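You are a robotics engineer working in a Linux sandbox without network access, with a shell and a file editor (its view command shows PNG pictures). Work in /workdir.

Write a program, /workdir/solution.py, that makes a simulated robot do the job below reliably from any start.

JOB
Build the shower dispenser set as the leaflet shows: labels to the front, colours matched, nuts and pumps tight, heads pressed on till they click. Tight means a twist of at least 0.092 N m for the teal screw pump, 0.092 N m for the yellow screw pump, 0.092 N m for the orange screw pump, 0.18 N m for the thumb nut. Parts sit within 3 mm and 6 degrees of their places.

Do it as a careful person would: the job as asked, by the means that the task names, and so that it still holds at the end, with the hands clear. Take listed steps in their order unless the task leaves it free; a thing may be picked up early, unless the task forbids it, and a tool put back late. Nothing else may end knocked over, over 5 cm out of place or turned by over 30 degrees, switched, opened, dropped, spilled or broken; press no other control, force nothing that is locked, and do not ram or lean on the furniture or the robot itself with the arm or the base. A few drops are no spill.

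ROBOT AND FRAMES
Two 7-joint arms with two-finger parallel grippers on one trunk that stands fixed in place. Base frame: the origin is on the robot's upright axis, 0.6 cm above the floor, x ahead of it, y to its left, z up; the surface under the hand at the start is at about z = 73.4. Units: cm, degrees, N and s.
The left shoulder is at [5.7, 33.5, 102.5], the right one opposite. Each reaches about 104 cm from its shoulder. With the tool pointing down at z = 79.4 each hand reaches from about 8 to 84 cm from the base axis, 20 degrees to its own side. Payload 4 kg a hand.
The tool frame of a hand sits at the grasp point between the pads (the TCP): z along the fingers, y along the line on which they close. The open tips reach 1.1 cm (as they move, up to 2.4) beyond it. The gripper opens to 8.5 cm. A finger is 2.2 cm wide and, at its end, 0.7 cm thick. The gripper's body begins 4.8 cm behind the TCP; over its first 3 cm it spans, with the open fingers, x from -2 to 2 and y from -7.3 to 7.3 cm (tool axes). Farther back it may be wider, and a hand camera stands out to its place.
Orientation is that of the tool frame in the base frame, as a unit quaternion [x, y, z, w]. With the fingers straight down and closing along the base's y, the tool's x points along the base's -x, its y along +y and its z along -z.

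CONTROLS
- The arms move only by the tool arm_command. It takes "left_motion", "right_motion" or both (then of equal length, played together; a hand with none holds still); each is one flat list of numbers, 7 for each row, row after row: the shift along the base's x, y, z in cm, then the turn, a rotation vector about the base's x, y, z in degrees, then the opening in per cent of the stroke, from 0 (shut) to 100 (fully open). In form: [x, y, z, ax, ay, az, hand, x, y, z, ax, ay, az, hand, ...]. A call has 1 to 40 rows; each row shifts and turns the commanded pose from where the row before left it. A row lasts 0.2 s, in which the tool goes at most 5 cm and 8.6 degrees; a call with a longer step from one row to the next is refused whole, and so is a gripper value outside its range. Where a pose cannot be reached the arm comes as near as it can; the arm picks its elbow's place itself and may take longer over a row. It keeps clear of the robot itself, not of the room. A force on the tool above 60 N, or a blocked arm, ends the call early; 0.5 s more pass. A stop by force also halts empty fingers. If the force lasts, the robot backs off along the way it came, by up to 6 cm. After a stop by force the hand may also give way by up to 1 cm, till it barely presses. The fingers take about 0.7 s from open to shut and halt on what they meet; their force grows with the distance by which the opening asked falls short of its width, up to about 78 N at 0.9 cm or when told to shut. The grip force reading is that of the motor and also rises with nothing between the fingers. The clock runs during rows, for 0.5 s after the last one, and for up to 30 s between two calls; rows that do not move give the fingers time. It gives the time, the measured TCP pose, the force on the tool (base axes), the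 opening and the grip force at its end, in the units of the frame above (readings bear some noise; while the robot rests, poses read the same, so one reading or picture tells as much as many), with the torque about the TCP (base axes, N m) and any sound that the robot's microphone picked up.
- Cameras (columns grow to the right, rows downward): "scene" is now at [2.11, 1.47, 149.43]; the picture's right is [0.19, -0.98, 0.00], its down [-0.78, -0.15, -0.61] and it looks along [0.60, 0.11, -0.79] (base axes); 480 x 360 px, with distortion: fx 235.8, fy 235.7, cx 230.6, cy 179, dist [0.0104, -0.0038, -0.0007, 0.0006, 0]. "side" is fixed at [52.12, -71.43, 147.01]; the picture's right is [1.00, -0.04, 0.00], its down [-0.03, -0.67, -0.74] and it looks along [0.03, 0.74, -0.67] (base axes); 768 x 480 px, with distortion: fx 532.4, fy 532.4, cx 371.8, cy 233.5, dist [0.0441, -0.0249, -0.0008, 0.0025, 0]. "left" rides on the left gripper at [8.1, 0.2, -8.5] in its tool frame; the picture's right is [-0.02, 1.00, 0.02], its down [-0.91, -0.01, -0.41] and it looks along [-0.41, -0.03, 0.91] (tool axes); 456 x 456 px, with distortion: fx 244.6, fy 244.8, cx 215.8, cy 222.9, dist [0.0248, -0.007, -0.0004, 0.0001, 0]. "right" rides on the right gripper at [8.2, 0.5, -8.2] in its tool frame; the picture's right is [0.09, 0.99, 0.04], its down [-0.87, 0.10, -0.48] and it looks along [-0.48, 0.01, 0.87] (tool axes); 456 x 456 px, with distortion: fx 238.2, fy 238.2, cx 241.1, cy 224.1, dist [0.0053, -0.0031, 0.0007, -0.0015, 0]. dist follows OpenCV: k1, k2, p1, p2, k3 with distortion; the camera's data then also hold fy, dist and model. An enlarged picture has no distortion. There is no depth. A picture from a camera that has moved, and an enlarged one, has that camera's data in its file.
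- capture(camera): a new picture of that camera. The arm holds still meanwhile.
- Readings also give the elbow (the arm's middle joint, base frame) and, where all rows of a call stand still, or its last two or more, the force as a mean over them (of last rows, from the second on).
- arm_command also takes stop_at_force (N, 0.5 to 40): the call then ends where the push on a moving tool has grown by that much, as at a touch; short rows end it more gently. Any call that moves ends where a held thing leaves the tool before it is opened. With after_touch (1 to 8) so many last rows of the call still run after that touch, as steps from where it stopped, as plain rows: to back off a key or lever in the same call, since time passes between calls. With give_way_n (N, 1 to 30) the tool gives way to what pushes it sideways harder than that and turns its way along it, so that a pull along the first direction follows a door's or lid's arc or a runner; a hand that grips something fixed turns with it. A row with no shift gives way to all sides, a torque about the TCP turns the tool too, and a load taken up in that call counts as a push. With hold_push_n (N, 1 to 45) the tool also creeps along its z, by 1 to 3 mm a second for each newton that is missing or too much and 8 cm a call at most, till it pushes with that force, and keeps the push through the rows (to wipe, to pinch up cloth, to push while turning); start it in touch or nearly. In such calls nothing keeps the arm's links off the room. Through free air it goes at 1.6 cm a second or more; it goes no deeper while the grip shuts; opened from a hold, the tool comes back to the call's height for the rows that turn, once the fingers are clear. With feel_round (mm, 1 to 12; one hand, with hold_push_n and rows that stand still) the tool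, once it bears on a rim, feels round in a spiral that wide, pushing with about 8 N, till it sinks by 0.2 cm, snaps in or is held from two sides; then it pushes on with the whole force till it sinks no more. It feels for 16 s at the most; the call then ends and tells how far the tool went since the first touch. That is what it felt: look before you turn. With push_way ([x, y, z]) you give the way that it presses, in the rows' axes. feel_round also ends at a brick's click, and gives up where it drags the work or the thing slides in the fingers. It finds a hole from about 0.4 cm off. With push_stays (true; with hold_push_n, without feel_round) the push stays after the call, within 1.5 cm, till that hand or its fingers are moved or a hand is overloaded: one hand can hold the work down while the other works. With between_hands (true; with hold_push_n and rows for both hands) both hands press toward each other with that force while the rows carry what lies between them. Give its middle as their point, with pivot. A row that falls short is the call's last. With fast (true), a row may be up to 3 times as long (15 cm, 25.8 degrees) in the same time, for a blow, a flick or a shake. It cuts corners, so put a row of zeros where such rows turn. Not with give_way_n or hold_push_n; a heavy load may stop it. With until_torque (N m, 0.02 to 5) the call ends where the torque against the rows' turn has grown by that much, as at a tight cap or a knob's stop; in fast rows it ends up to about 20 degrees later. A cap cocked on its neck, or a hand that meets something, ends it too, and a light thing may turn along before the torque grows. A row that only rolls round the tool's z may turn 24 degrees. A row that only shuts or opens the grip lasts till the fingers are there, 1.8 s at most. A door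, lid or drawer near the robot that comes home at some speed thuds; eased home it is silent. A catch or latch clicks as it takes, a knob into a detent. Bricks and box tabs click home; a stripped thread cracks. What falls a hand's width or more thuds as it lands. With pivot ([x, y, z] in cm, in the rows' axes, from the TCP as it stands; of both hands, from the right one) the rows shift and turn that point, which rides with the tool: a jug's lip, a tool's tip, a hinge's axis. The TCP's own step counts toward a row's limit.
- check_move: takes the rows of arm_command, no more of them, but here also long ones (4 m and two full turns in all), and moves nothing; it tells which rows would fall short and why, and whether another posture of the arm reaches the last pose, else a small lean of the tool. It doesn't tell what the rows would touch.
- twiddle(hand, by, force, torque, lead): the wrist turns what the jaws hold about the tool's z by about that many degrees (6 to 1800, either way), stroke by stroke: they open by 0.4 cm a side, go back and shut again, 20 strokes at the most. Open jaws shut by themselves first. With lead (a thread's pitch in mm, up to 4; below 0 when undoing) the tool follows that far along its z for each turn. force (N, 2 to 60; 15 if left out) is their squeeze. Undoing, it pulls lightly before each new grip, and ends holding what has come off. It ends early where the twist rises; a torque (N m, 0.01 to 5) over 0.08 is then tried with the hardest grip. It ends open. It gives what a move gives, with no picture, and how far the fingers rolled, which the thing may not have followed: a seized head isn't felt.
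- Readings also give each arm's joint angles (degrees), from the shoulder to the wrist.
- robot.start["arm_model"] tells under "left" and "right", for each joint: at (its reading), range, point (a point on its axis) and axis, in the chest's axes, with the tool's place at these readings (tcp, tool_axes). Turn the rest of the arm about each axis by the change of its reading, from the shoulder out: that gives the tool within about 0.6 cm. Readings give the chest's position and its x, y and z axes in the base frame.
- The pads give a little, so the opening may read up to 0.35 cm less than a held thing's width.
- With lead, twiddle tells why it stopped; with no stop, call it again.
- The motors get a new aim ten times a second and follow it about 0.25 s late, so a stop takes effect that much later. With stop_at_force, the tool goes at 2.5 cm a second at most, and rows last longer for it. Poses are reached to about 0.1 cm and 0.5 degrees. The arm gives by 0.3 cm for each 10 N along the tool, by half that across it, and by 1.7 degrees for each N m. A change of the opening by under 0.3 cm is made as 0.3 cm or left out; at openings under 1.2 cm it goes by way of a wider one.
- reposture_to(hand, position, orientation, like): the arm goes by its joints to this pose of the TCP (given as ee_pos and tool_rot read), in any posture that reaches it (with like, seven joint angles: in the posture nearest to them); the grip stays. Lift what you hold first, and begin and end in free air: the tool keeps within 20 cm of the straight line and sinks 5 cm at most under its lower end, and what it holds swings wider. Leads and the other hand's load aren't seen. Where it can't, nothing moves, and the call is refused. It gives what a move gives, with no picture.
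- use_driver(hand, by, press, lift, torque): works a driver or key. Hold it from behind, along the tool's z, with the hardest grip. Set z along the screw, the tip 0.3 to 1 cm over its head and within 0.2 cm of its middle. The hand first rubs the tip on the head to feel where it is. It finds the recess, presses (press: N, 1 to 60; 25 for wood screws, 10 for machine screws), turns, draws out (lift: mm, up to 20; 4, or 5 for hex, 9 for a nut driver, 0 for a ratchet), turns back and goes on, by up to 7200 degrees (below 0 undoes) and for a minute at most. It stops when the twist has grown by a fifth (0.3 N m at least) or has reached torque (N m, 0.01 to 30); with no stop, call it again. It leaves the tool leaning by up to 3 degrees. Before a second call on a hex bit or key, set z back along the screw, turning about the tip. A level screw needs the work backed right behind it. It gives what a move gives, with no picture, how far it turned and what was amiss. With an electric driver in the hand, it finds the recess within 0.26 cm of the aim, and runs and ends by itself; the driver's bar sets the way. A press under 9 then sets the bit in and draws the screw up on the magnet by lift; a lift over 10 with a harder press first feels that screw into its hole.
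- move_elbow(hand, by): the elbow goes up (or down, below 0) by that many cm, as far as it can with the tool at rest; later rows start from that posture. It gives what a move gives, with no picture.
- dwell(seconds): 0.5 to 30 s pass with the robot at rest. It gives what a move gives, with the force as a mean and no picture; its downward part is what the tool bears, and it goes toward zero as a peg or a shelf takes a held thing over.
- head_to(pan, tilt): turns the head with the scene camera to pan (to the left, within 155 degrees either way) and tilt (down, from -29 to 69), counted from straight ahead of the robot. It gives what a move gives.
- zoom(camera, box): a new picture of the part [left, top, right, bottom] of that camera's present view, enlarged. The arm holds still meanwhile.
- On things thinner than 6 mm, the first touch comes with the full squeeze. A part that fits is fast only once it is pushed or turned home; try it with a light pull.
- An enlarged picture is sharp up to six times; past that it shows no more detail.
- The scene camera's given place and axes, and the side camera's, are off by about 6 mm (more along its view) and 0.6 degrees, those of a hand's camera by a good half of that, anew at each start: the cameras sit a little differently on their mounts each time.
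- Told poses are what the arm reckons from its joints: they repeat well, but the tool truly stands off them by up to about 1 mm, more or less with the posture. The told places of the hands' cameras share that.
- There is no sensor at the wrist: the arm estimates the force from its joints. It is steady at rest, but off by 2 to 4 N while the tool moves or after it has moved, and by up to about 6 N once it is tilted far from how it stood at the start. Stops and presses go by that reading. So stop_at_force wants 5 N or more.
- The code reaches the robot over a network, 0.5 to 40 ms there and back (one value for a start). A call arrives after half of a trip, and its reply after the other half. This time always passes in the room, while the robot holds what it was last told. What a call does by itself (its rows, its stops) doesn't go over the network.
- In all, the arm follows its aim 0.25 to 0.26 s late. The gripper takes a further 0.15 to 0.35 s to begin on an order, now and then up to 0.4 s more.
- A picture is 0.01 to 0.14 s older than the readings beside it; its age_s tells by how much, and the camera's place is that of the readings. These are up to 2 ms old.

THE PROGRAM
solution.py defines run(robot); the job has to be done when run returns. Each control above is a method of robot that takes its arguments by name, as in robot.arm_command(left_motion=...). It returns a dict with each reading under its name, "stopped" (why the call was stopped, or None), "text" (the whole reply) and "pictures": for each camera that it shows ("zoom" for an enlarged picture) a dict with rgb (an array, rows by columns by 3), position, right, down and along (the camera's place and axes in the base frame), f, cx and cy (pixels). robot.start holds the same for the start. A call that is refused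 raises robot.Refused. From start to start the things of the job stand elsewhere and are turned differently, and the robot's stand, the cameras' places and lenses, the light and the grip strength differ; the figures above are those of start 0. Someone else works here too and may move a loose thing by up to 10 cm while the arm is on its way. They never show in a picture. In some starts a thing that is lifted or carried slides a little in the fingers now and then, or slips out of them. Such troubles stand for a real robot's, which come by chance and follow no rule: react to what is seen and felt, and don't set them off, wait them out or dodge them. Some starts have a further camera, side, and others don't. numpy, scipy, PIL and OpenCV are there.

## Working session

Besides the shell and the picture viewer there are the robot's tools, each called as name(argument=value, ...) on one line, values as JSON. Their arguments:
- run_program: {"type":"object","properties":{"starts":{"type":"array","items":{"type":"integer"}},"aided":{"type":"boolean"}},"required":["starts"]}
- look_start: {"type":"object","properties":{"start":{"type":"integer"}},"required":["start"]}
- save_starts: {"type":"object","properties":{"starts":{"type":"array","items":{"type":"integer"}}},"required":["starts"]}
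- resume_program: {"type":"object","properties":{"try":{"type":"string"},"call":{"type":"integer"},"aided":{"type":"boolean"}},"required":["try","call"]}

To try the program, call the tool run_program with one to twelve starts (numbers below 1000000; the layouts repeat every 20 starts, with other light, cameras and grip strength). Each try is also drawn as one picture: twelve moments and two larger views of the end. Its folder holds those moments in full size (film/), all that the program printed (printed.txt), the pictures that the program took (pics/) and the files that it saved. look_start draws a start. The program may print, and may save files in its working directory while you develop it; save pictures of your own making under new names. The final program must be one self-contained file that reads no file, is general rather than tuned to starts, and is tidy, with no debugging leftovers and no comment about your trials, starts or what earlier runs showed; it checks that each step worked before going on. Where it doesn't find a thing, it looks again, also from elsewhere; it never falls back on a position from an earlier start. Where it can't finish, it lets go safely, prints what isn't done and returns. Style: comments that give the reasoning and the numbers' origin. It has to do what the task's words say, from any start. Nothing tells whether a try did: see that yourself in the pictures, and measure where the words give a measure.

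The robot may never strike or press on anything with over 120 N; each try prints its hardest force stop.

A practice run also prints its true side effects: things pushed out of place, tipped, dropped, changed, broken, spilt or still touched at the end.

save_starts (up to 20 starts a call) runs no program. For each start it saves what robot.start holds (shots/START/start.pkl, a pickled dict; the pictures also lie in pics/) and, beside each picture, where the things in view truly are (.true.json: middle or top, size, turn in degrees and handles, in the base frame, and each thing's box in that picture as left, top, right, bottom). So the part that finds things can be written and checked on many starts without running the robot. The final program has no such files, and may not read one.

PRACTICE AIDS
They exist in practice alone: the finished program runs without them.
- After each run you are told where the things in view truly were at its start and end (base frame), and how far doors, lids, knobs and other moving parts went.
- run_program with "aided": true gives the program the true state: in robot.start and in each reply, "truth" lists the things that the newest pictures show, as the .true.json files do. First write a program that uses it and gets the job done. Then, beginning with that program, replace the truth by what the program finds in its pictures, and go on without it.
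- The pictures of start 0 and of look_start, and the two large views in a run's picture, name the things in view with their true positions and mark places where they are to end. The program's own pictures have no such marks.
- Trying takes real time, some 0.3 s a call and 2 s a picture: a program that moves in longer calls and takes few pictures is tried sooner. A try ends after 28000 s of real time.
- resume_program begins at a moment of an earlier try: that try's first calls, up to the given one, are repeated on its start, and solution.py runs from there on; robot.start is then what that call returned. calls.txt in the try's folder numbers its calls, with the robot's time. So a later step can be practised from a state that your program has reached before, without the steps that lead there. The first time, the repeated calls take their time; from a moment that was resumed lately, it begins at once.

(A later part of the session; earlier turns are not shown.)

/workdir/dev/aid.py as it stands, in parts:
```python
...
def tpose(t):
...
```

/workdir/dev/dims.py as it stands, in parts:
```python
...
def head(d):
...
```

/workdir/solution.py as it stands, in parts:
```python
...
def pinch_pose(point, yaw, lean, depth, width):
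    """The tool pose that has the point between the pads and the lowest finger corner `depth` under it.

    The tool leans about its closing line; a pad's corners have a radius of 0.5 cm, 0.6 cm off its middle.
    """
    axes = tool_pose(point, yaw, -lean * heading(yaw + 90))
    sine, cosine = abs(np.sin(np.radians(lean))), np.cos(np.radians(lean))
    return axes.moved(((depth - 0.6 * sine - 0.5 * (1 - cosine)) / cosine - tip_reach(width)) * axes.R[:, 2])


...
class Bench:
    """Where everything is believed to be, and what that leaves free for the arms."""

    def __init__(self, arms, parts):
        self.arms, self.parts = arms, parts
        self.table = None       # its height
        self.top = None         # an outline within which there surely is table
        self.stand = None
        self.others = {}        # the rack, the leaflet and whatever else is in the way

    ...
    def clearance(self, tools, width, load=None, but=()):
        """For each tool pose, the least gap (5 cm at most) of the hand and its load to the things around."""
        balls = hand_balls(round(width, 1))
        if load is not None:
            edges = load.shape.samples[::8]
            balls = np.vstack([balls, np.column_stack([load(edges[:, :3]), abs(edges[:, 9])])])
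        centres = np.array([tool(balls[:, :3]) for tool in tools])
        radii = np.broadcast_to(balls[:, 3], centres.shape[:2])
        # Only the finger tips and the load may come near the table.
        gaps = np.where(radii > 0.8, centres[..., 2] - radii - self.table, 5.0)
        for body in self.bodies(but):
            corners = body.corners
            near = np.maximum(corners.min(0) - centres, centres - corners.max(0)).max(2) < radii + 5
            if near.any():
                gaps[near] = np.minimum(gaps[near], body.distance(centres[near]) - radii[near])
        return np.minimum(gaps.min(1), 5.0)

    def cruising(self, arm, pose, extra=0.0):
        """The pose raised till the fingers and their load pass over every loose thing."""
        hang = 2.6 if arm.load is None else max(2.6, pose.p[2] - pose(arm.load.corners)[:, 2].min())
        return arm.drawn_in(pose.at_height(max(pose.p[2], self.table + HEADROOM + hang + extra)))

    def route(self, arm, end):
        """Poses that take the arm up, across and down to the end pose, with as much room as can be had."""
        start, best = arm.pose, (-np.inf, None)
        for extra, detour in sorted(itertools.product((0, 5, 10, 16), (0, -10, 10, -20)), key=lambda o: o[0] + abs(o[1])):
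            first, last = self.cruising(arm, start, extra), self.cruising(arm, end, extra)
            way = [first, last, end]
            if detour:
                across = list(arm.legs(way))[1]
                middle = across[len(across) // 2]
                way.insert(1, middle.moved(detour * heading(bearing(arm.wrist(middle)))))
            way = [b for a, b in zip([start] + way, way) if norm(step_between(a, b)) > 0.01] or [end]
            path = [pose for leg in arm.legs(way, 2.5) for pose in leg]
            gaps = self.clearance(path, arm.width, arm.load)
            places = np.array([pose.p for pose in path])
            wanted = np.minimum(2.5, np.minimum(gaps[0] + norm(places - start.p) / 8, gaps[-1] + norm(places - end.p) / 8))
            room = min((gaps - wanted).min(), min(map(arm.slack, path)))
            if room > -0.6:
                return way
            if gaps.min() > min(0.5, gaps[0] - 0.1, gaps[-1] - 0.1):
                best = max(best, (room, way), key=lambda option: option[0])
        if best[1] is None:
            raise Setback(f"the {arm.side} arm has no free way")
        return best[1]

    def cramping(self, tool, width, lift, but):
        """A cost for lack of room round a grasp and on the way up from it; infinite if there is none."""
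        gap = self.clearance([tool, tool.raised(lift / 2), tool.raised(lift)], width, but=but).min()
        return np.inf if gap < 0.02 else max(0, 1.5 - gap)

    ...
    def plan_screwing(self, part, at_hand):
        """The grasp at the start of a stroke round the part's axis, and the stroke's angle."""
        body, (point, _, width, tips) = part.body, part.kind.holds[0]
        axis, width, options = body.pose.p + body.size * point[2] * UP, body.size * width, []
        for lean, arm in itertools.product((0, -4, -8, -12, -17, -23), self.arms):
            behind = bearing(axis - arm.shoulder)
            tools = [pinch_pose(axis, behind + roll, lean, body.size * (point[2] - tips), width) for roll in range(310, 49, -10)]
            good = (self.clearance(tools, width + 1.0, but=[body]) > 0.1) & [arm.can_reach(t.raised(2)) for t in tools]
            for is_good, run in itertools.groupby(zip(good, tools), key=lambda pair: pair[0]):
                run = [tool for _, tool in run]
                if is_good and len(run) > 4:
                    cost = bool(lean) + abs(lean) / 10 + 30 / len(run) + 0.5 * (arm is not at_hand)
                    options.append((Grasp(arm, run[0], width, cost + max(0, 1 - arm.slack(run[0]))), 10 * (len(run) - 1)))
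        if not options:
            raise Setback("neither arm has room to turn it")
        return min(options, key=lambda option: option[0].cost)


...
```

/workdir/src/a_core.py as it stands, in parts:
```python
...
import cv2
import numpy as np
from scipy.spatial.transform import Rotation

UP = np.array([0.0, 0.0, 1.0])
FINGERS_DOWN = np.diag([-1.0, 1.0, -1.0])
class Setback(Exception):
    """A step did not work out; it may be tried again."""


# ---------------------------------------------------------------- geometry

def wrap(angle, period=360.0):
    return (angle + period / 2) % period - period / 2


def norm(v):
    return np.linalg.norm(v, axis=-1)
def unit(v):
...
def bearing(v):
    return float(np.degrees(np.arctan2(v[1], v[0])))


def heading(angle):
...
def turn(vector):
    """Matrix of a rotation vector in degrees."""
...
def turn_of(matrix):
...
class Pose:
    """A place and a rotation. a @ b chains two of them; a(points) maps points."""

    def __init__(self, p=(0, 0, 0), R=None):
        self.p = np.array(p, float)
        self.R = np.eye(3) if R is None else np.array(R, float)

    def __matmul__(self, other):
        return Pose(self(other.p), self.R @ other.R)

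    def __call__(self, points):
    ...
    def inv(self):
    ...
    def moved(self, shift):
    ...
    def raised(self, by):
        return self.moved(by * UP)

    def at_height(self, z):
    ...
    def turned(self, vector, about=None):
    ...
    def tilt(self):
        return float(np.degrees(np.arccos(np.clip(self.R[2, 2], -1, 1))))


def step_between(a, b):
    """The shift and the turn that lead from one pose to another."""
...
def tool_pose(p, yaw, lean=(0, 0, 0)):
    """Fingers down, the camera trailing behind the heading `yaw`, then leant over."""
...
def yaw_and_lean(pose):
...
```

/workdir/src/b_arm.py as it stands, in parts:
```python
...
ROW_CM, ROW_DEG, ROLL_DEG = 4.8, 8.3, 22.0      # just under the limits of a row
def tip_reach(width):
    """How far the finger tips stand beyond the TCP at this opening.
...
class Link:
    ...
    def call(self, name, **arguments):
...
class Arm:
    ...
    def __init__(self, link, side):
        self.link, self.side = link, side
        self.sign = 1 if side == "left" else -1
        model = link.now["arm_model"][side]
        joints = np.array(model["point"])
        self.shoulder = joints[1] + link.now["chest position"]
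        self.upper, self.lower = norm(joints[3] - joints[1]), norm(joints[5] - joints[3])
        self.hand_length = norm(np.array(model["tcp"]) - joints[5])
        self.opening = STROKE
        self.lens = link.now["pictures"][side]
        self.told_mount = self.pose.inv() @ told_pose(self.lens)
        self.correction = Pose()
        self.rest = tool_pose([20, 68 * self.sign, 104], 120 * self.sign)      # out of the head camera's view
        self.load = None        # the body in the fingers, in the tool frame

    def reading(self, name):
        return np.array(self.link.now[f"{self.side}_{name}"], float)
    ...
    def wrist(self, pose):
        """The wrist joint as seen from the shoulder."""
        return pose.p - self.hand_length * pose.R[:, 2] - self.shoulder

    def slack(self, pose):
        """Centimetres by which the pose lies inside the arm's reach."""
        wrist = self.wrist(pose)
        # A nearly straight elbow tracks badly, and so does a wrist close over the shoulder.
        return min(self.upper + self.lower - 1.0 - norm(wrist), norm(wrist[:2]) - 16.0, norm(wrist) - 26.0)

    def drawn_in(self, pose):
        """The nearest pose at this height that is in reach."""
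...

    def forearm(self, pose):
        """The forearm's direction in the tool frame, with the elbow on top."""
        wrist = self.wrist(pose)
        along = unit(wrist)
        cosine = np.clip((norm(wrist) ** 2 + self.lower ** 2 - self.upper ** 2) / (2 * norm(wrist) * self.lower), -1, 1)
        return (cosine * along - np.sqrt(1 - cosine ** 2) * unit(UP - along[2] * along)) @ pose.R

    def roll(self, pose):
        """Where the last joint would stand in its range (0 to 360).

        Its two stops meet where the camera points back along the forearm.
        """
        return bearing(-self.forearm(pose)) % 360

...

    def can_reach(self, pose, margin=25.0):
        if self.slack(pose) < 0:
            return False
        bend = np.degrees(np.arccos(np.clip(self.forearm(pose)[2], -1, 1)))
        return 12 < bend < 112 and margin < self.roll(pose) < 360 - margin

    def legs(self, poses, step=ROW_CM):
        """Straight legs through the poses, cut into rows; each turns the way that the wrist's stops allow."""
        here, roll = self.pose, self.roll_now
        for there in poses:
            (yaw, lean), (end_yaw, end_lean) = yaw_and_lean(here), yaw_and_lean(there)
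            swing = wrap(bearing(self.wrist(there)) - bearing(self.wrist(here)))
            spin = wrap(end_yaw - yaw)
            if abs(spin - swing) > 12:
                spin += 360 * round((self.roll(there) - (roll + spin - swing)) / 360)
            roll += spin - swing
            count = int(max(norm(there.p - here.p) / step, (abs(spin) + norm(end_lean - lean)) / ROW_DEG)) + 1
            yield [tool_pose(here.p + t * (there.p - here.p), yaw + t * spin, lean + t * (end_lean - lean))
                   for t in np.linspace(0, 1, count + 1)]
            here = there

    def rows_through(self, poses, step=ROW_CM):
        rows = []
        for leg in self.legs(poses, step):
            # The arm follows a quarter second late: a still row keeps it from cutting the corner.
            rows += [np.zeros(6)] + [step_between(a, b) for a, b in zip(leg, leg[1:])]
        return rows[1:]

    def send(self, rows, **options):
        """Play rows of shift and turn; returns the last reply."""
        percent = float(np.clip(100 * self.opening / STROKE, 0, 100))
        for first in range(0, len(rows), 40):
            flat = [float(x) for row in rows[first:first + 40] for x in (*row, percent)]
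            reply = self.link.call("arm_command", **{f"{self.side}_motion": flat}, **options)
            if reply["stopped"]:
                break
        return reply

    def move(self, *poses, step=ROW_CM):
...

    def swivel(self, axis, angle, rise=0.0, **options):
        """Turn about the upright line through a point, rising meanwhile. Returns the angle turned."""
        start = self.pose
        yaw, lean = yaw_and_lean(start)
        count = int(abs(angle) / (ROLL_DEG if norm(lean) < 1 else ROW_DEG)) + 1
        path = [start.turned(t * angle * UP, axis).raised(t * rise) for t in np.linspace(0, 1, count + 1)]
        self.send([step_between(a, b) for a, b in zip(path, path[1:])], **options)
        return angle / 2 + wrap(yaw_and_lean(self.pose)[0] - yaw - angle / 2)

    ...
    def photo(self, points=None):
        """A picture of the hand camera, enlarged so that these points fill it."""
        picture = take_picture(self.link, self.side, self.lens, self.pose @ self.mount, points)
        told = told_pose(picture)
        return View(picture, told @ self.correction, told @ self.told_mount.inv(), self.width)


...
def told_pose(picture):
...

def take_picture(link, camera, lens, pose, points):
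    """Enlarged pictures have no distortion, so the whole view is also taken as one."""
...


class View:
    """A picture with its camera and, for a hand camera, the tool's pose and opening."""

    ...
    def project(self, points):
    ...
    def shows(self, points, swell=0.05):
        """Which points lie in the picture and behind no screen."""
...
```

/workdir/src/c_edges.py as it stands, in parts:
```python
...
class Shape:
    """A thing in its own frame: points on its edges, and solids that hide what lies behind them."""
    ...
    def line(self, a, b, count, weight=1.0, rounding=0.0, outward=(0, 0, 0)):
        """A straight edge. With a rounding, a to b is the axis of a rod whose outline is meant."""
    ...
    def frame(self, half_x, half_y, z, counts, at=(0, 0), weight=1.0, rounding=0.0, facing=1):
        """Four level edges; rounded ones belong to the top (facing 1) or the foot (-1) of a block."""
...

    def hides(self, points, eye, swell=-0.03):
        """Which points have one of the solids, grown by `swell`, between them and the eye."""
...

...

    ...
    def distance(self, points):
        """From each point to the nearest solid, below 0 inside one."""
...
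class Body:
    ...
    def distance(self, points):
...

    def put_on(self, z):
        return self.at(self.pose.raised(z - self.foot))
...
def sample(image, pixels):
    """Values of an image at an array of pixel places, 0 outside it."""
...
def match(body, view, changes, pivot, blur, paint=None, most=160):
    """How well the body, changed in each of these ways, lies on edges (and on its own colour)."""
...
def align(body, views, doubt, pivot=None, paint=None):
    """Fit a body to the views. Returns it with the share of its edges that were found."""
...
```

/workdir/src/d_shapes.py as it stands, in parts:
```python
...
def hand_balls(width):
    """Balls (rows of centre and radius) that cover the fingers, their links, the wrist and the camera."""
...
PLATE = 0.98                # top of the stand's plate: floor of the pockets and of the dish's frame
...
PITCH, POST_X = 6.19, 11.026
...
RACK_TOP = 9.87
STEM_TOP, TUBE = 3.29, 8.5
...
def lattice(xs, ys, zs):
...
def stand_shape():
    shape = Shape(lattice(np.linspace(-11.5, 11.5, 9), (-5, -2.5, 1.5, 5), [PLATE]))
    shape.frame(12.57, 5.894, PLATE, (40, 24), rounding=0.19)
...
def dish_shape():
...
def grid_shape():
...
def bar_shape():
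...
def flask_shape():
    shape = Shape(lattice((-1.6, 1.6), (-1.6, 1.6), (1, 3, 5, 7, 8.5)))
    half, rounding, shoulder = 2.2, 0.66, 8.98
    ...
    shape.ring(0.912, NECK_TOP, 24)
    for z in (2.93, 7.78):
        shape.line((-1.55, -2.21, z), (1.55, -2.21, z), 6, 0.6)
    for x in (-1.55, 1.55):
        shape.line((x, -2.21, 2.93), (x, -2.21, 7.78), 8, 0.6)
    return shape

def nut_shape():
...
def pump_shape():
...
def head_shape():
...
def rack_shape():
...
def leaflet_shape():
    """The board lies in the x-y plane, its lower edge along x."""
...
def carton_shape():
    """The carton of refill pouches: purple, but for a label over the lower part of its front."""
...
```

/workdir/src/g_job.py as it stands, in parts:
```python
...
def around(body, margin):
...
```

```bash
cd /workdir && python - <<'E'
def sub(path,*pairs):
    s=open(path).read()
    for a,b in zip(pairs[::2],pairs[1::2]):
        assert s.count(a)==1,(path,a,s.count(a))
        s=s.replace(a,b)
    open(path,'w').write(s)
open('ed.py','w').write('''def sub(path,*pairs):
    path='/workdir/'+path
    s=open(path).read()
    for a,b in zip(pairs[::2],pairs[1::2]):
        assert s.count(a)==1,(path,a,s.count(a))
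        s=s.replace(a,b)
    open(path,'w').write(s)
def between(path,a,b,new):
    path='/workdir/'+path
    s=open(path).read()
    assert s.count(a)==1,(path,a,s.count(a))
    i=s.index(a); j=s.index(b,i+1) if b else len(s)
    open(path,'w').write(s[:i]+new+s[j:])
''')
from ed import *
sub('src/a_core.py','''import numpy as np
''','''import numpy as np
from scipy import ndimage
''','''    return float(np.degrees(np.arctan2(v[1], v[0])))''','''    return np.degrees(np.arctan2(v[..., 1], v[..., 0]))''',
'''    """A place and a rotation. a @ b chains two of them; a(points) maps points."""''','''    """A place and a rotation, or an array of such. a @ b chains two of them; a(points) maps points."""''',
'''        return Pose(self(other.p), self.R @ other.R)
''','''        return Pose((self.R @ other.p[..., None])[..., 0] + self.p, self.R @ other.R)

    def __getitem__(self, index):
        return Pose(self.p[index], self.R[index])
''','''        return self.moved(by * UP)''','''        return self.moved(np.multiply.outer(by, UP))''',
'''        return float(np.degrees(np.arccos(np.clip(self.R[2, 2], -1, 1))))

''','''        return np.degrees(np.arccos(np.clip(self.R[..., 2, 2], -1, 1)))


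def stacked(poses):
    return Pose([pose.p for pose in poses], [pose.R for pose in poses])

''')
sub('src/b_arm.py','pose.p - self.hand_length * pose.R[:, 2]','pose.p - self.hand_length * pose.R[..., 2]',
'''        return min(self.upper + self.lower - 1.0 - norm(wrist), norm(wrist[:2]) - 16.0, norm(wrist) - 26.0)''',
'''        return np.min([self.upper + self.lower - 1.0 - norm(wrist), norm(wrist[..., :2]) - 16.0, norm(wrist) - 26.0], 0)''',
'''        self.load = None        # the body in the fingers, in the tool frame
''','''        self.load = None        # the body in the fingers, in the tool frame
        self.source = None      # the pose from which it was taken
''',
'''            if reply["stopped"]:
                break
        return reply
''','''            if self.load is not None and (self.width < 0.08 or "left the tool" in (reply["stopped"] or "")):
                self.load = None
                raise Slip("it slipped out of the fingers", self.pose.p)
            if reply["stopped"]:
                break
        return reply
''',
'''    def swivel(self, axis, angle, rise=0.0, **options):''','''    def swivel(self, axis, angle, rise=0.0, pace=ROLL_DEG, **options):''',
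'''(ROLL_DEG if norm(lean) < 1 else ROW_DEG)''','''(pace if norm(lean) < 1 else ROW_DEG)''')
sub('src/a_core.py','''    """A step did not work out; it may be tried again."""
''','''    """A step did not work out; it may be tried again."""


class Slip(Setback):
    """What the hand carried has fallen, from this place."""

    def __init__(self, message, place):
        super().__init__(message)
        self.place = place
''')
between('src/b_arm.py','    def forearm(self','    def roll(self','''    def forearm(self, pose):
        """The forearm's direction, with the elbow on top."""
        wrist = self.wrist(pose)
        along, span = unit(wrist), norm(wrist)[..., None]
        cosine = np.clip((span ** 2 + self.lower ** 2 - self.upper ** 2) / (2 * span * self.lower), -1, 1)
        return cosine * along - np.sqrt(1 - cosine ** 2) * unit(UP - along[..., 2:] * along)

''')
sub('src/b_arm.py','''bearing(-self.forearm(pose)) % 360''','''bearing(-(self.forearm(pose)[..., None] * pose.R).sum(-2)) % 360''')
between('src/b_arm.py','    def can_reach(self','    def rows_through','''    def can_reach(self, pose, margin=25.0):
        forearm, fingers = self.forearm(pose), pose.R[..., 2]
        ahead = (forearm * fingers).sum(-1)
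        drooping = (np.cross(unit(np.cross(UP, self.wrist(pose))), forearm) * fingers).sum(-1)
        # The wrist bends by 112 degrees at most, and flips over where it is nearly straight or bent upward.
        return ((self.slack(pose) >= 0) & (-0.37 < ahead) & (ahead < 0.975) & (drooping > -0.2 * np.sqrt(abs(1 - ahead ** 2)))
                & (abs(self.roll(pose) - 180) < 180 - margin))

    def legs(self, poses, step=ROW_CM):
        """Straight legs through the poses, cut into rows; each turns the way that the wrist's stops allow."""
        here, roll = self.pose, self.roll_now
        for there in poses:
            (yaw, lean), (end_yaw, end_lean) = yaw_and_lean(here), yaw_and_lean(there)

            def leg(spin):
                count = int(max(norm(there.p - here.p) / step, (abs(spin) + norm(end_lean - lean)) / ROW_DEG)) + 1
                return [tool_pose(here.p + t * (there.p - here.p), yaw + t * spin, lean + t * (end_lean - lean))
                        for t in np.linspace(0, 1, count + 1)]

            short = leg(wrap(end_yaw - yaw))
            rolled = wrap(np.diff(self.roll(stacked(short)))).sum()
            extra = 360 * round((self.roll(there) - roll - rolled) / 360) if abs(rolled) > 12 else 0
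            yield leg(wrap(end_yaw - yaw) + extra) if extra else short
            here, roll = there, roll + rolled + extra

''')
between('src/b_arm.py','def take_picture','class View','''def enlarge(link, camera, middle, half):
    """Enlarged pictures have no distortion, so even a whole view is taken as one."""
    box = [float(x) for x in (*(middle - half), *(middle + half))]
    return link.call("zoom", camera=camera, box=box)["pictures"]["zoom"]


''')
between('src/b_arm.py','        picture = take_picture(self.link','        told = told_pose(picture)','''        size = np.array(self.lens["rgb"].shape[1::-1]) - 1.0
        low, high = np.zeros(2), size
        if points is not None:
            seen = (self.pose @ self.mount).inv()(points)
            pixels = seen[:, :2] / np.maximum(seen[:, 2:], 1.0) * self.lens["f"] + [self.lens["cx"], self.lens["cy"]]
            low, high = np.clip(pixels.min(0), 0, size), np.clip(pixels.max(0), 0, size)
        half = size / 2 * np.clip(((high - low) / size).max(), 1 / 6, 0.98)     # sharp up to six times
        picture = enlarge(self.link, self.side, np.clip((low + high) / 2, half, size - half), half)
''')
sub('src/c_edges.py','''    def hides(self, points, eye, swell=-0.03):''','''    def holding(self, other, place):
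        """This shape with the solids of another one added at a place."""
        shape = Shape(self.core)
        shape.samples = self.samples
        shape.boxes = self.boxes + [box + place for box in other.boxes]
        shape.drums = self.drums + [(at + place[:2], radius, foot + place[2], top + place[2])
                                    for at, radius, foot, top in other.drums]
        return shape

    def hides(self, points, eye, swell=-0.03):''',
'''    def put_on(self, z):''','''    def around(self, margin):
        return np.vstack([self.corners + margin * way for way in np.vstack([np.eye(3), -np.eye(3)])])

    def put_on(self, z):''')
sub('src/d_shapes.py','''lattice((-1.6, 1.6), (-1.6, 1.6), (1, 3, 5, 7, 8.5))''','''np.vstack([lattice((-1.3, 0, 1.3), (-1.3, 0, 1.3), [8.8]), lattice((-1.3, 1.3), (-1.3, 1.3), [1])])''',
'''    for z in (2.93, 7.78):
        shape.line((-1.55, -2.21, z), (1.55, -2.21, z), 6, 0.6)
    for x in (-1.55, 1.55):
        shape.line((x, -2.21, 2.93), (x, -2.21, 7.78), 8, 0.6)
''','',
'''lattice(np.linspace(-11.5, 11.5, 9), (-5, -2.5, 1.5, 5), [PLATE])''','''lattice((-11.7, -10, 10, 11.7), (-5, -3, -1, 1, 5), [PLATE])''')
E
cat > src/e_find.py <<'E'


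# ---------------------------------------------------------------- finding things

TABLE_RGB = np.array([0.76, 0.72, 0.61])
# Lowest and highest hue, saturation and value, once the picture is scaled to give the table that colour.
PAINTS = {
    "teal": ((140, 0.24, 0.2), (215, 2, 2)),
    "yellow": ((44, 0.36, 0.35), (85, 2, 2)),
    "orange": ((5, 0.47, 0.4), (42, 2, 2)),
    "brass": ((25, 0.42, 0.25), (60, 2, 0.8)),
    "wood": ((28, 0.29, 0.45), (56, 0.57, 2)),
    "purple": ((235, 0.15, 0.1), (335, 2, 2)),
    "black": ((-99, -1, 0.08), (999, 0.3, 0.46)),
    "grey": ((-99, -1, 0.5), (999, 0.17, 2)),
    "white": ((-99, -1, 0.68), (999, 0.15, 2)),
}
PAINT_BLEND = np.array([12, 0.06, 0.12])    # the widths over which a paint fades out at those limits


class Paints(dict):
    """For each paint, a map of how much each pixel looks like it (0 to 1).

    Every camera has its own colour cast, so colours are judged against that of the bare table.
    """

    def __init__(self, rgb, table_rgb):
        super().__init__()
        scaled = (rgb * TABLE_RGB / np.maximum(table_rgb, 1)).astype(np.float32)
        self.hsv = cv2.cvtColor(cv2.GaussianBlur(scaled, (0, 0), 1.0), cv2.COLOR_RGB2HSV)

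    def __missing__(self, paint):
        low, high = PAINTS[paint]
        inside = np.minimum(self.hsv - low, high - self.hsv) / PAINT_BLEND
        self[paint] = np.clip(inside + 0.5, 0, 1).prod(2).astype(np.float32)
        return self[paint]


def median_colour(views, points):
    return np.median(np.vstack([sample(view.rgb, view.project(points))[view.shows(points)] for view in views]), 0)


def painted(view, paint, points):
    """How much the view shows the paint at each of these points; 0 where it doesn't show the point."""
    return sample(view.paints[paint], view.project(points)) * view.shows(points)


def rated(body, views, doubt, paint):
    """The body fitted to the views, and a score: the share of its edges found, less where its paint is missing."""
    body, share = align(body, views, doubt, paint=paint)
    return body, share * np.sqrt(max(painted(view, paint, body(body.shape.core)).mean() for view in views))


def likeliest(guesses, count):
    """The best few of these pairs of score and pose, none of them close to a better one."""
    poses = []
    for score, pose in sorted(guesses, key=lambda guess: -guess[0]):
        if len(poses) == count or score < 0.3:
            break
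        if all(norm(pose.p - other.p) > 3 or norm(step_between(pose, other)[3:]) > 25 for other in poses):
            poses.append(pose)
    return poses


def level_guesses(body, span, paint, view, area):
    """Scores and poses of the body, shifted over the area and turned by up to `span`, wherever its paint shows."""
    radius = norm((body.corners - body.middle)[:, :2]).max()
    step = np.clip(radius / 10, 0.4, 2.0)
    spots = lattice(*(np.arange(low, high, step) for low, high in area), [body.middle[2]])
    nearby = cv2.dilate(view.paints[paint], np.ones((9, 9), np.uint8), iterations=1 + int(2 * step))
    spots = spots[sample(nearby, view.project(spots)) > 0.5]
    spots = spots[view.shows(spots)]
    tiles = np.round(spots[:, :2] / 20) @ [1, 1000]      # within 20 cm a thing looks much the same
    for tile, yaw in itertools.product(np.unique(tiles), np.arange(0, span or 1, np.degrees(1.5 * step / radius))):
        places = spots[tiles == tile]
        pose = body.pose.turned(yaw * UP, body.middle).moved(places.mean(0) - body.middle)
        changes = np.pad(places - places.mean(0), ((0, 0), (0, 4)))
        scores = match(body.at(pose), view.behind([]), changes, pose.p, 0.6 * step, paint, most=80)
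        for k in np.argsort(-scores)[:40]:
            yield scores[k], pose.moved(changes[k, :3])


def painted_spot(paint, views, place):
    """The middle of the largest lump of space near the place that the views agree to have this paint, or None."""
    across, heights = np.arange(-12, 12.1, 0.5), np.arange(0.5, 15, 0.5)
    cells = place + lattice(across, across, heights)
    shown = sum(view.shows(cells) for view in views)
    coloured = sum(painted(view, paint, cells) > 0.4 for view in views)
    lumps, count = ndimage.label(((coloured == shown) & (shown > 1)).reshape(len(across), len(across), -1))
    return cells[lumps.ravel() == 1 + np.bincount(lumps.ravel())[1:].argmax()].mean(0) if count else None


def tumbled_guesses(body, lies, paint, views, middle):
    """Scores and poses of the body about this middle: in its usual lies, and turned any way."""
    turns = [turn(yaw * UP) @ lie for lie in lies for yaw in range(0, 360, 12)]
    changes = np.random.default_rng(0).uniform(-1, 1, (80, 7)) * [1.2, 1.2, 2, 0, 0, 0, 0]
    blur = 0.08 * norm(body.corners - body.middle).max()
    for R in [*turns, *Rotation.random(400, 0).as_matrix()]:
        guess = body.at(Pose(middle - body.at(Pose(R=R)).middle, R))
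        scores = np.mean([match(guess, view.behind([]), changes, middle, blur, paint, most=60) for view in views], 0)
        yield scores.max(), guess.pose.moved(changes[scores.argmax(), :3])
E
cat > src/f_plan.py <<'E'


# ---------------------------------------------------------------- the parts and the bench

@dataclasses.dataclass(eq=False)
class Kind:
    """How a kind of thing lies about, and is taken and put in; lengths are in its own frame."""
    shape: Shape
    period: float           # degrees after which its outline is the same again; 0 if it is round
    lies: tuple = ()        # rotation vectors: the ways in which it can rest, other than upright
    perch: float = 0.0      # how high over the table its lowest point is, as it is laid out
    holds: tuple = ()       # ways to grip it: point between the pads, tool yaws, width, height of the finger tips, cost
    entry: float = 0.0      # how far it travels down after it first meets its seat
    lift: float = 2.0       # how far it has to go straight up when it is taken
    drop: float = 0.0       # how far above its seat it is let go
    lead: float = 0.0       # of its thread, which begins `drop` above the seat
    tight: float = 0.0      # the twist that the job asks for, N m


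ENDWISE, ANY_WAY = (0, 180), range(0, 360, 15)
# A flat part that lies on its face is raised on end, a little past upright, and tips onto its feet from there.
FLIPS = ((0, 80, 0), (0, -80, 0), (0, 180, 0))

STAND = Kind(stand_shape(), 360)
RACK = Kind(rack_shape(), 180)
LEAFLET = Kind(leaflet_shape(), 360)
CARTON = Kind(carton_shape(), 360, ((0, 90, 0), (0, -90, 0), (-90, 0, 0)))
# No finger fits between the dish and the pockets, so the dish is held by its front wall.
DISH = Kind(dish_shape(), 180, FLIPS, entry=0.4,
            holds=(*(((0, y, 0.95), ENDWISE, 0.29, 0.52, 0) for y in (-1.985, 1.985)),
                   *(((x, 0, 0.7), ENDWISE, 4.24, 0.2, 2) for x in (-7, 7))))
# The grid ends nearly flush in the dish, whose walls guide it over the last few millimetres.
GRID = Kind(grid_shape(), 180, FLIPS, entry=1.0, drop=0.5,
            holds=tuple(((x, 0, 1.05), ENDWISE, 3.44, 0.72, abs(x) / 2) for x in (0, -6.7, 6.7)))
FLASK = Kind(flask_shape(), 90, ((90, 0, 0),), entry=2.6, lift=3.0,
             holds=(((0, 0, 7.3), (0, 90, 180, 270), 4.4, 6.0, 0), ((0, 0, 10.0), ANY_WAY, 2.33, 9.15, 1.5)))
# The bar is held where the finger tips can pass between two flasks.
BAR = Kind(bar_shape(), 180, perch=1.4, entry=1.9,
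           holds=tuple(((x, 0, 0.25), ENDWISE, 3.84, -0.25, 0) for x in (-PITCH / 2, PITCH / 2)))
NUT = Kind(nut_shape(), 0, ((90, 0, 0),), entry=1.05, drop=0.6, lead=0.1, tight=0.18,
           holds=(((0, 0, 0.7), ANY_WAY, 2.38, 0.2, 0),))
PUMP = Kind(pump_shape(), 0, ((82, 0, 0),), RACK_TOP - TUBE, entry=TUBE + 1.3, lift=TUBE + 1.0, drop=0.75, lead=0.3,
            tight=0.092, holds=(((0, 0, 0.9), ANY_WAY, 2.86, 0.25, 0),))
# A head on its side rests on the tip of its spout, which then dips by 13 degrees; it is gripped from back to tip.
HEAD = Kind(head_shape(), 360, (*(turn_of(turn((13, 0, 0)) @ turn((0, y, 0))) for y in (90, -90)), (0, 180, 0)), entry=0.9,
            holds=(((0, 0, 1.0), (90, 270, 70, 110, 250, 290), 2.1, 0.25, 0),
                   ((0, -1.08, 1.3), (13, -13, 167, 193), 4.3, 0.25, 3)))

FINGER_ROOM = 2.0       # cm by which the fingers are opened wider than what they are to take
HEADROOM = 17.5         # cm over the table: the finished set, the tallest loose thing, is about 15 cm high


@dataclasses.dataclass(eq=False)
class Thing:
    name: str
    kind: Kind
    paint: str
    body: Body = None       # None while it is in a hand or lost
    turned: float = 0.0     # degrees by which it has been screwed on


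@dataclasses.dataclass
class Grasp:
    arm: Arm
    tool: Pose
    width: float
    cost: float = 0.0
    goal: Pose = None


def upset(pose):
    """0 for a thing that stands upright, 1 on its side, 2 on its head."""
    return int(np.searchsorted([25, 135], pose.tilt))


def pinch_pose(point, yaw, lean, depth, width):
    """The tool pose that has the point between the pads and the lowest finger corner `depth` under it.

    The tool leans about its closing line; a pad's corners have a radius of 0.5 cm, 0.6 cm off its middle.
    """
    axes = tool_pose(point, yaw, -lean * heading(yaw + 90))
    fingers, sine, cosine = axes.R[:, 2], abs(np.sin(np.radians(lean))), np.cos(np.radians(lean))
    if cosine < 0.49:       # from the side or from below: only a fallen thing is taken so
        return axes.moved((1.0 - tip_reach(width)) * fingers)
    beyond = (depth - 0.6 * sine - 0.5 * (1 - cosine)) / cosine
    return axes.moved((beyond - tip_reach(width)) * fingers + 0.6 * fingers * [1, 1, 0])


def lowest_tip(tool, width):
    across, closing, along = np.moveaxis(abs(tool.R[..., 2, :]), -1, 0)
    return tool.p[..., 2] - (tip_reach(width) - 0.5) * along - 0.6 * across - 0.5 - (width / 2 + 0.7) * closing


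@functools.cache
def holds_of(kind, size):
    """All ways to grip a part: tool poses in its frame, widths and costs."""
    ways = [(pinch_pose(size * np.array(point), yaw, lean, size * (point[2] - tips), size * width), size * width, cost)
            for point, yaws, width, tips, cost in kind.holds for yaw in yaws for lean in np.arange(-180, 180, 7.5)]
    tools, widths, costs = zip(*ways)
    return stacked(tools), np.array(widths), np.array(costs, float)


def strain(arm, tools, rise):
    """A cost that grows as the tool leans or comes near the arm's limits, here or `rise` higher; infinite beyond them."""
    lean, askew = 180 - tools.tilt, abs(tools.R[..., 2, 1])
    slack = np.minimum(arm.slack(tools), arm.slack(tools.raised(rise)))
    cost = (0.5 * (lean > 1) + lean / 20 + 8 * askew + np.maximum(0, 3 - slack) / 6
            + np.maximum(0, abs(arm.roll(tools) - 180) - 110) / 40)
    return np.where(arm.can_reach(tools) & arm.can_reach(tools.raised(rise)) & (lean < 63) & (askew < 0.6), cost, np.inf)


class Bench:
    """Where everything is believed to be, and what that leaves free for the arms."""

    def __init__(self, arms, things):
        self.arms, self.things = arms, things
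        self.table = 74.0       # its height: about as stated, till the stand has been measured
        self.top = None         # an outline within which there surely is table
        self.stand = None       # with the solids of all that has been built into it

    def bodies(self, but=None):
        known = [self.stand, *(thing.body for thing in self.things)]
        return [body for body in known if body is not None and body is not but]

    def clearance(self, tools, width, load=None, but=None):
        """For each tool pose, the least gap (5 cm at most) of the hand and its load to the things around."""
        balls = hand_balls(round(width, 1))
        if load is not None:
            edges = load.shape.samples[::8]
            balls = np.vstack([balls, np.column_stack([load(edges[:, :3]), abs(edges[:, 9])])])
        centres = np.array([tool(balls[:, :3]) for tool in tools])
        radii = np.broadcast_to(balls[:, 3], centres.shape[:2])
        # Only the finger tips and the load may come near the table.
        gaps = np.where(radii > 0.8, centres[..., 2] - radii - self.table, 5.0)
        for body in self.bodies(but):
            corners = body.corners
            near = np.maximum(corners.min(0) - centres, centres - corners.max(0)).max(2) < radii + 5
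            if near.any():
                gaps[near] = np.minimum(gaps[near], body.distance(centres[near]) - radii[near])
        return np.minimum(gaps.min(1), 5.0)

    def cruising(self, arm, pose, extra=0.0):
        """The pose raised till the fingers and their load pass over every loose thing."""
        hang = 2.6 if arm.load is None else max(2.6, pose.p[2] - pose(arm.load.corners)[:, 2].min())
        return arm.drawn_in(pose.at_height(max(pose.p[2], self.table + HEADROOM + hang + extra)))

    def route(self, arm, end):
        """Poses that take the arm up, across and down to the end pose, with as much room as can be had."""
        start, best = arm.pose, (-np.inf, None)
        for extra, detour in sorted(itertools.product((0, 5, 10, 16), (0, -10, 10, -20)), key=lambda o: o[0] + abs(o[1])):
            first, last = self.cruising(arm, start, extra), self.cruising(arm, end, extra)
            way = [first, last, end]
            if detour:
                across = list(arm.legs(way))[1]
                middle = across[len(across) // 2]
                way.insert(1, middle.moved(detour * heading(bearing(arm.wrist(middle)))))
            way = [b for a, b in zip([start] + way, way) if norm(step_between(a, b)) > 0.01] or [end]
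            path = stacked([pose for leg in arm.legs(way, 2.5) for pose in leg])
            gaps = self.clearance(path, arm.width, arm.load)
            wanted = np.minimum(2.5, np.minimum(gaps[0] + norm(path.p - start.p) / 8, gaps[-1] + norm(path.p - end.p) / 8))
            room = min((gaps - wanted).min(), arm.slack(path).min())
            if room > -0.6:
                return way
            if gaps.min() > min(0.5, gaps[0] - 0.1, gaps[-1] - 0.1):
                best = max(best, (room, way), key=lambda option: option[0])
        if best[1] is None:
            raise Setback(f"the {arm.side} arm has no free way")
        return best[1]

    def off_table(self, tools, widths):
        """The tool poses, raised where the finger tips would scrape the table."""
        return tools.raised(np.maximum(0, self.table + 0.12 - lowest_tip(tools, widths)))

    def cramping(self, tool, width, rise, but):
        """A cost for lack of room round a grasp and on the way up from it; infinite if there is none."""
        gaps = self.clearance([tool.raised(by) for by in (0, 1.3, 1.3 + rise / 2, 1.3 + rise)], width, but=but)
        # At the grasp itself the tips are always close over whatever the part rests on.
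        return np.inf if gaps.min() < 0.02 else max(0, 1.5 - gaps[1:].min())

    def plan(self, part, pose, goals, entry, drop=0.0):
        """The easiest grasp with which one arm can take the part from the pose to one of the goals, or None."""
        kind, body = part.kind, part.body
        holds, widths, costs = holds_of(kind, body.size)
        tools = self.off_table(pose @ holds, widths)
        taking = costs + np.array([strain(arm, tools, kind.lift + 1) for arm in self.arms])
        usable = np.isfinite(taking).any(0)
        tools, widths, taking = tools[usable], widths[usable], taking[:, usable]
        ends = stacked(goals)[None] @ (pose.inv() @ tools)[:, None]
        totals = taking[..., None] + np.array([strain(arm, ends, entry + 1.5) for arm in self.arms])

        @functools.cache
        def cramping_to_take(k):
            balls = hand_balls(round(widths[k], 1))
            gaps = body.at(pose).distance(tools[k](balls[:, :3])) - balls[:, 3]
            if gaps[balls[:, 3] > 0.8].min() < 0.1:     # the part itself is in the hand's way
                return np.inf
            return 2 * self.cramping(tools[k], widths[k] + FINGER_ROOM, 7, body)

        best = Grasp(None, None, 0, np.inf)
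        for a, k, g in zip(*np.unravel_index(np.argsort(totals, None, "stable")[:3000], totals.shape)):
            if totals[a, k, g] >= best.cost - 0.1:
                break
            cost = totals[a, k, g] + cramping_to_take(k)
            if cost < best.cost - 0.1:
                cost += self.cramping(ends[k, g].raised(drop), widths[k] + 0.3, entry, body)
                if cost < best.cost:
                    best = Grasp(self.arms[a], tools[k], widths[k], cost, goals[g])
        return best if best.arm else None

    def free_places(self, part, level):
        """Poses, upset to this level, in which the part could be set down: at a few roomy spots within easy reach."""
        spots = lattice(range(100), range(-60, 80), [self.table + 0.5])
        room = np.array([cv2.pointPolygonTest(self.top, spot[:2].tolist(), True) + 1 for spot in spots])
        for body in self.bodies(part.body):
            room = np.minimum(room, body.distance(spots))

        def room_at(points):
            return sample(room.reshape(100, -1), points[:, 1::-1] + [60, 0]).min()

        above = Pose(spots + 20 * UP, np.broadcast_to(FINGERS_DOWN, (len(spots), 3, 3)))
        merit = np.minimum(room, 7) + np.clip(np.min([arm.slack(above) for arm in self.arms], 0), -20, 6) / 3
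        merit[room < 2.5] = -np.inf
        lies = [lie for lie in map(turn, ((0, 0, 0), *part.kind.lies)) if upset(Pose(R=lie)) == level]
        places = []
        for _ in range(8):
            spot = spots[merit.argmax()]
            merit[norm(spots - spot) < 8] = -np.inf
            for lie, yaw in itertools.product(lies, range(0, 360, 30)):
                body = part.body.at(Pose(R=turn(yaw * UP) @ lie))
                body = body.at(body.pose.moved(spot - body.corners.mean(0))).put_on(self.table)
                if room_at(body(body.shape.samples[:, :3])) > 1.5:
                    places.append(body.pose)
        return places

    def plan_move(self, part, goals, entry, drop=0.0):
        """The next move toward one of the goals: straight there or, if that is hard, to a free place first."""
        best = self.plan(part, part.body.pose, goals, entry, drop)
        level = upset(part.body.pose)
        # A pump cannot stand on the table.
        if (best is None or best.cost > 5 + 6 * level) and (part.kind is not PUMP or level):
            for place in self.free_places(part, level):
                first = self.plan(part, part.body.pose, [place], 1.0)
                if first and (best is None or first.cost + 3 < best.cost):
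                    second = self.plan(part, place, goals, entry, drop)
                    first.cost += 3 + (second.cost if second else np.inf)
                    if first.cost < (best.cost if best else np.inf):
                        best = first
        if best is None:
            raise Setback("neither arm can take it there")
        return best

    def plan_screwing(self, part, at_hand):
        """The grasp at the start of a stroke round the part's axis, and the stroke's angle."""
        body, (point, _, width, tips, _) = part.body, part.kind.holds[0]
        axis, width, options = body.pose.p + body.size * point[2] * UP, body.size * width, []
        for lean, arm in itertools.product((0, -4, -8, -12, -17, -23), self.arms):
            behind = bearing(axis - arm.shoulder)
            tools = [pinch_pose(axis, behind + roll, lean, body.size * (point[2] - tips), width) for roll in range(310, 49, -10)]
            good = (self.clearance(tools, width + 1.0, but=body) > 0.1) & arm.can_reach(stacked(tools).raised(2))
            for is_good, run in itertools.groupby(zip(good, tools), key=lambda pair: pair[0]):
                run = [tool for _, tool in run]
                if is_good and len(run) > 4:
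                    cost = bool(lean) + abs(lean) / 10 + 30 / len(run) + 0.5 * (arm is not at_hand)
                    options.append((Grasp(arm, run[0], width, cost + max(0, 1 - arm.slack(run[0]))), 10 * (len(run) - 1)))
        if not options:
            raise Setback("neither arm has room to turn it")
        return min(options, key=lambda option: option[0].cost)
E
python - <<'E'
import sys; sys.path.insert(0,'/workdir')
from ed import *
between('src/b_arm.py','    def from_tool(self)','    def project','''    def behind(self, screens):
        view = copy.copy(self)
        view.screens = screens
        return view

    def from_tool(self):
        """The same picture with the tool frame as its world."""
        view = self.behind([body.at(self.tool.inv() @ body.pose) for body in self.screens])
        view.pose, view.tool = self.tool.inv() @ self.pose, Pose()
        return view

''')
E
cat > t11.py <<'E'
from env import *
exec(open('dev/aid.py').read())
for f in sorted(glob.glob('runs/008*/cap.pkl')):
    d=pickle.load(open(f,'rb')); T=d['truth']
    st=[t for t in T if 'stand' in t['name']][0]; size=st['size'][0]/25.14; z=st['foot_top_z'][0]
    print(size,{t['name'][:8]:round((tpose(t).p[2]-z)/size,2) for t in T if 'screw' in t['name']},{round((t['foot_top_z'][1]-z)/size,2) for t in T if 'rack' in t['name']},{round(t['size'][0]/size,2) for t in T if 'rack' in t['name']})
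E
python t11.py
```

```text
0.9705648369132855 {'teal scr': np.float64(9.88), 'yellow s': np.float64(9.88), 'orange s': np.float64(9.88)} set() set()
1.0540970564836913 {'teal scr': np.float64(9.88), 'yellow s': np.float64(9.88), 'orange s': np.float64(9.88)} {9.87} {18.4}
0.9984089101034209 {'teal scr': np.float64(9.93), 'yellow s': np.float64(9.93), 'orange s': np.float64(9.93)} set() set()
1.0063643595863165 {'teal scr': np.float64(9.92), 'yellow s': np.float64(9.92), 'orange s': np.float64(9.92)} {9.94} {18.38}
1.062052505966587 {'teal scr': np.float64(9.81), 'yellow s': np.float64(9.81), 'orange s': np.float64(9.81)} {9.89} {18.36}
0.9824980111376292 {'teal scr': np.float64(9.84), 'yellow s': np.float64(9.84), 'orange s': np.float64(9.84)} {9.87} {18.32}
1.030230708035004 {'teal scr': np.float64(9.83), 'yellow s': np.float64(9.83), 'orange s': np.float64(9.83)} {9.8} {18.35}
0.9665871121718377 {'teal scr': np.float64(9.85), 'yellow s': np.float64(9.85), 'orange s': np.float64(9.85)} set() set()
0.9864757358790772 {'teal scr': np.float64(9.8), 'yellow s': np.float64(9.8), 'orange s': np.float64(9.8)} {9.83} {18.35}
1.066030230708035 {'teal scr': np.float64(9.93), 'yellow s': np.float64(9.93), 'orange s': np.float64(9.93)} {9.94} {18.39}
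```

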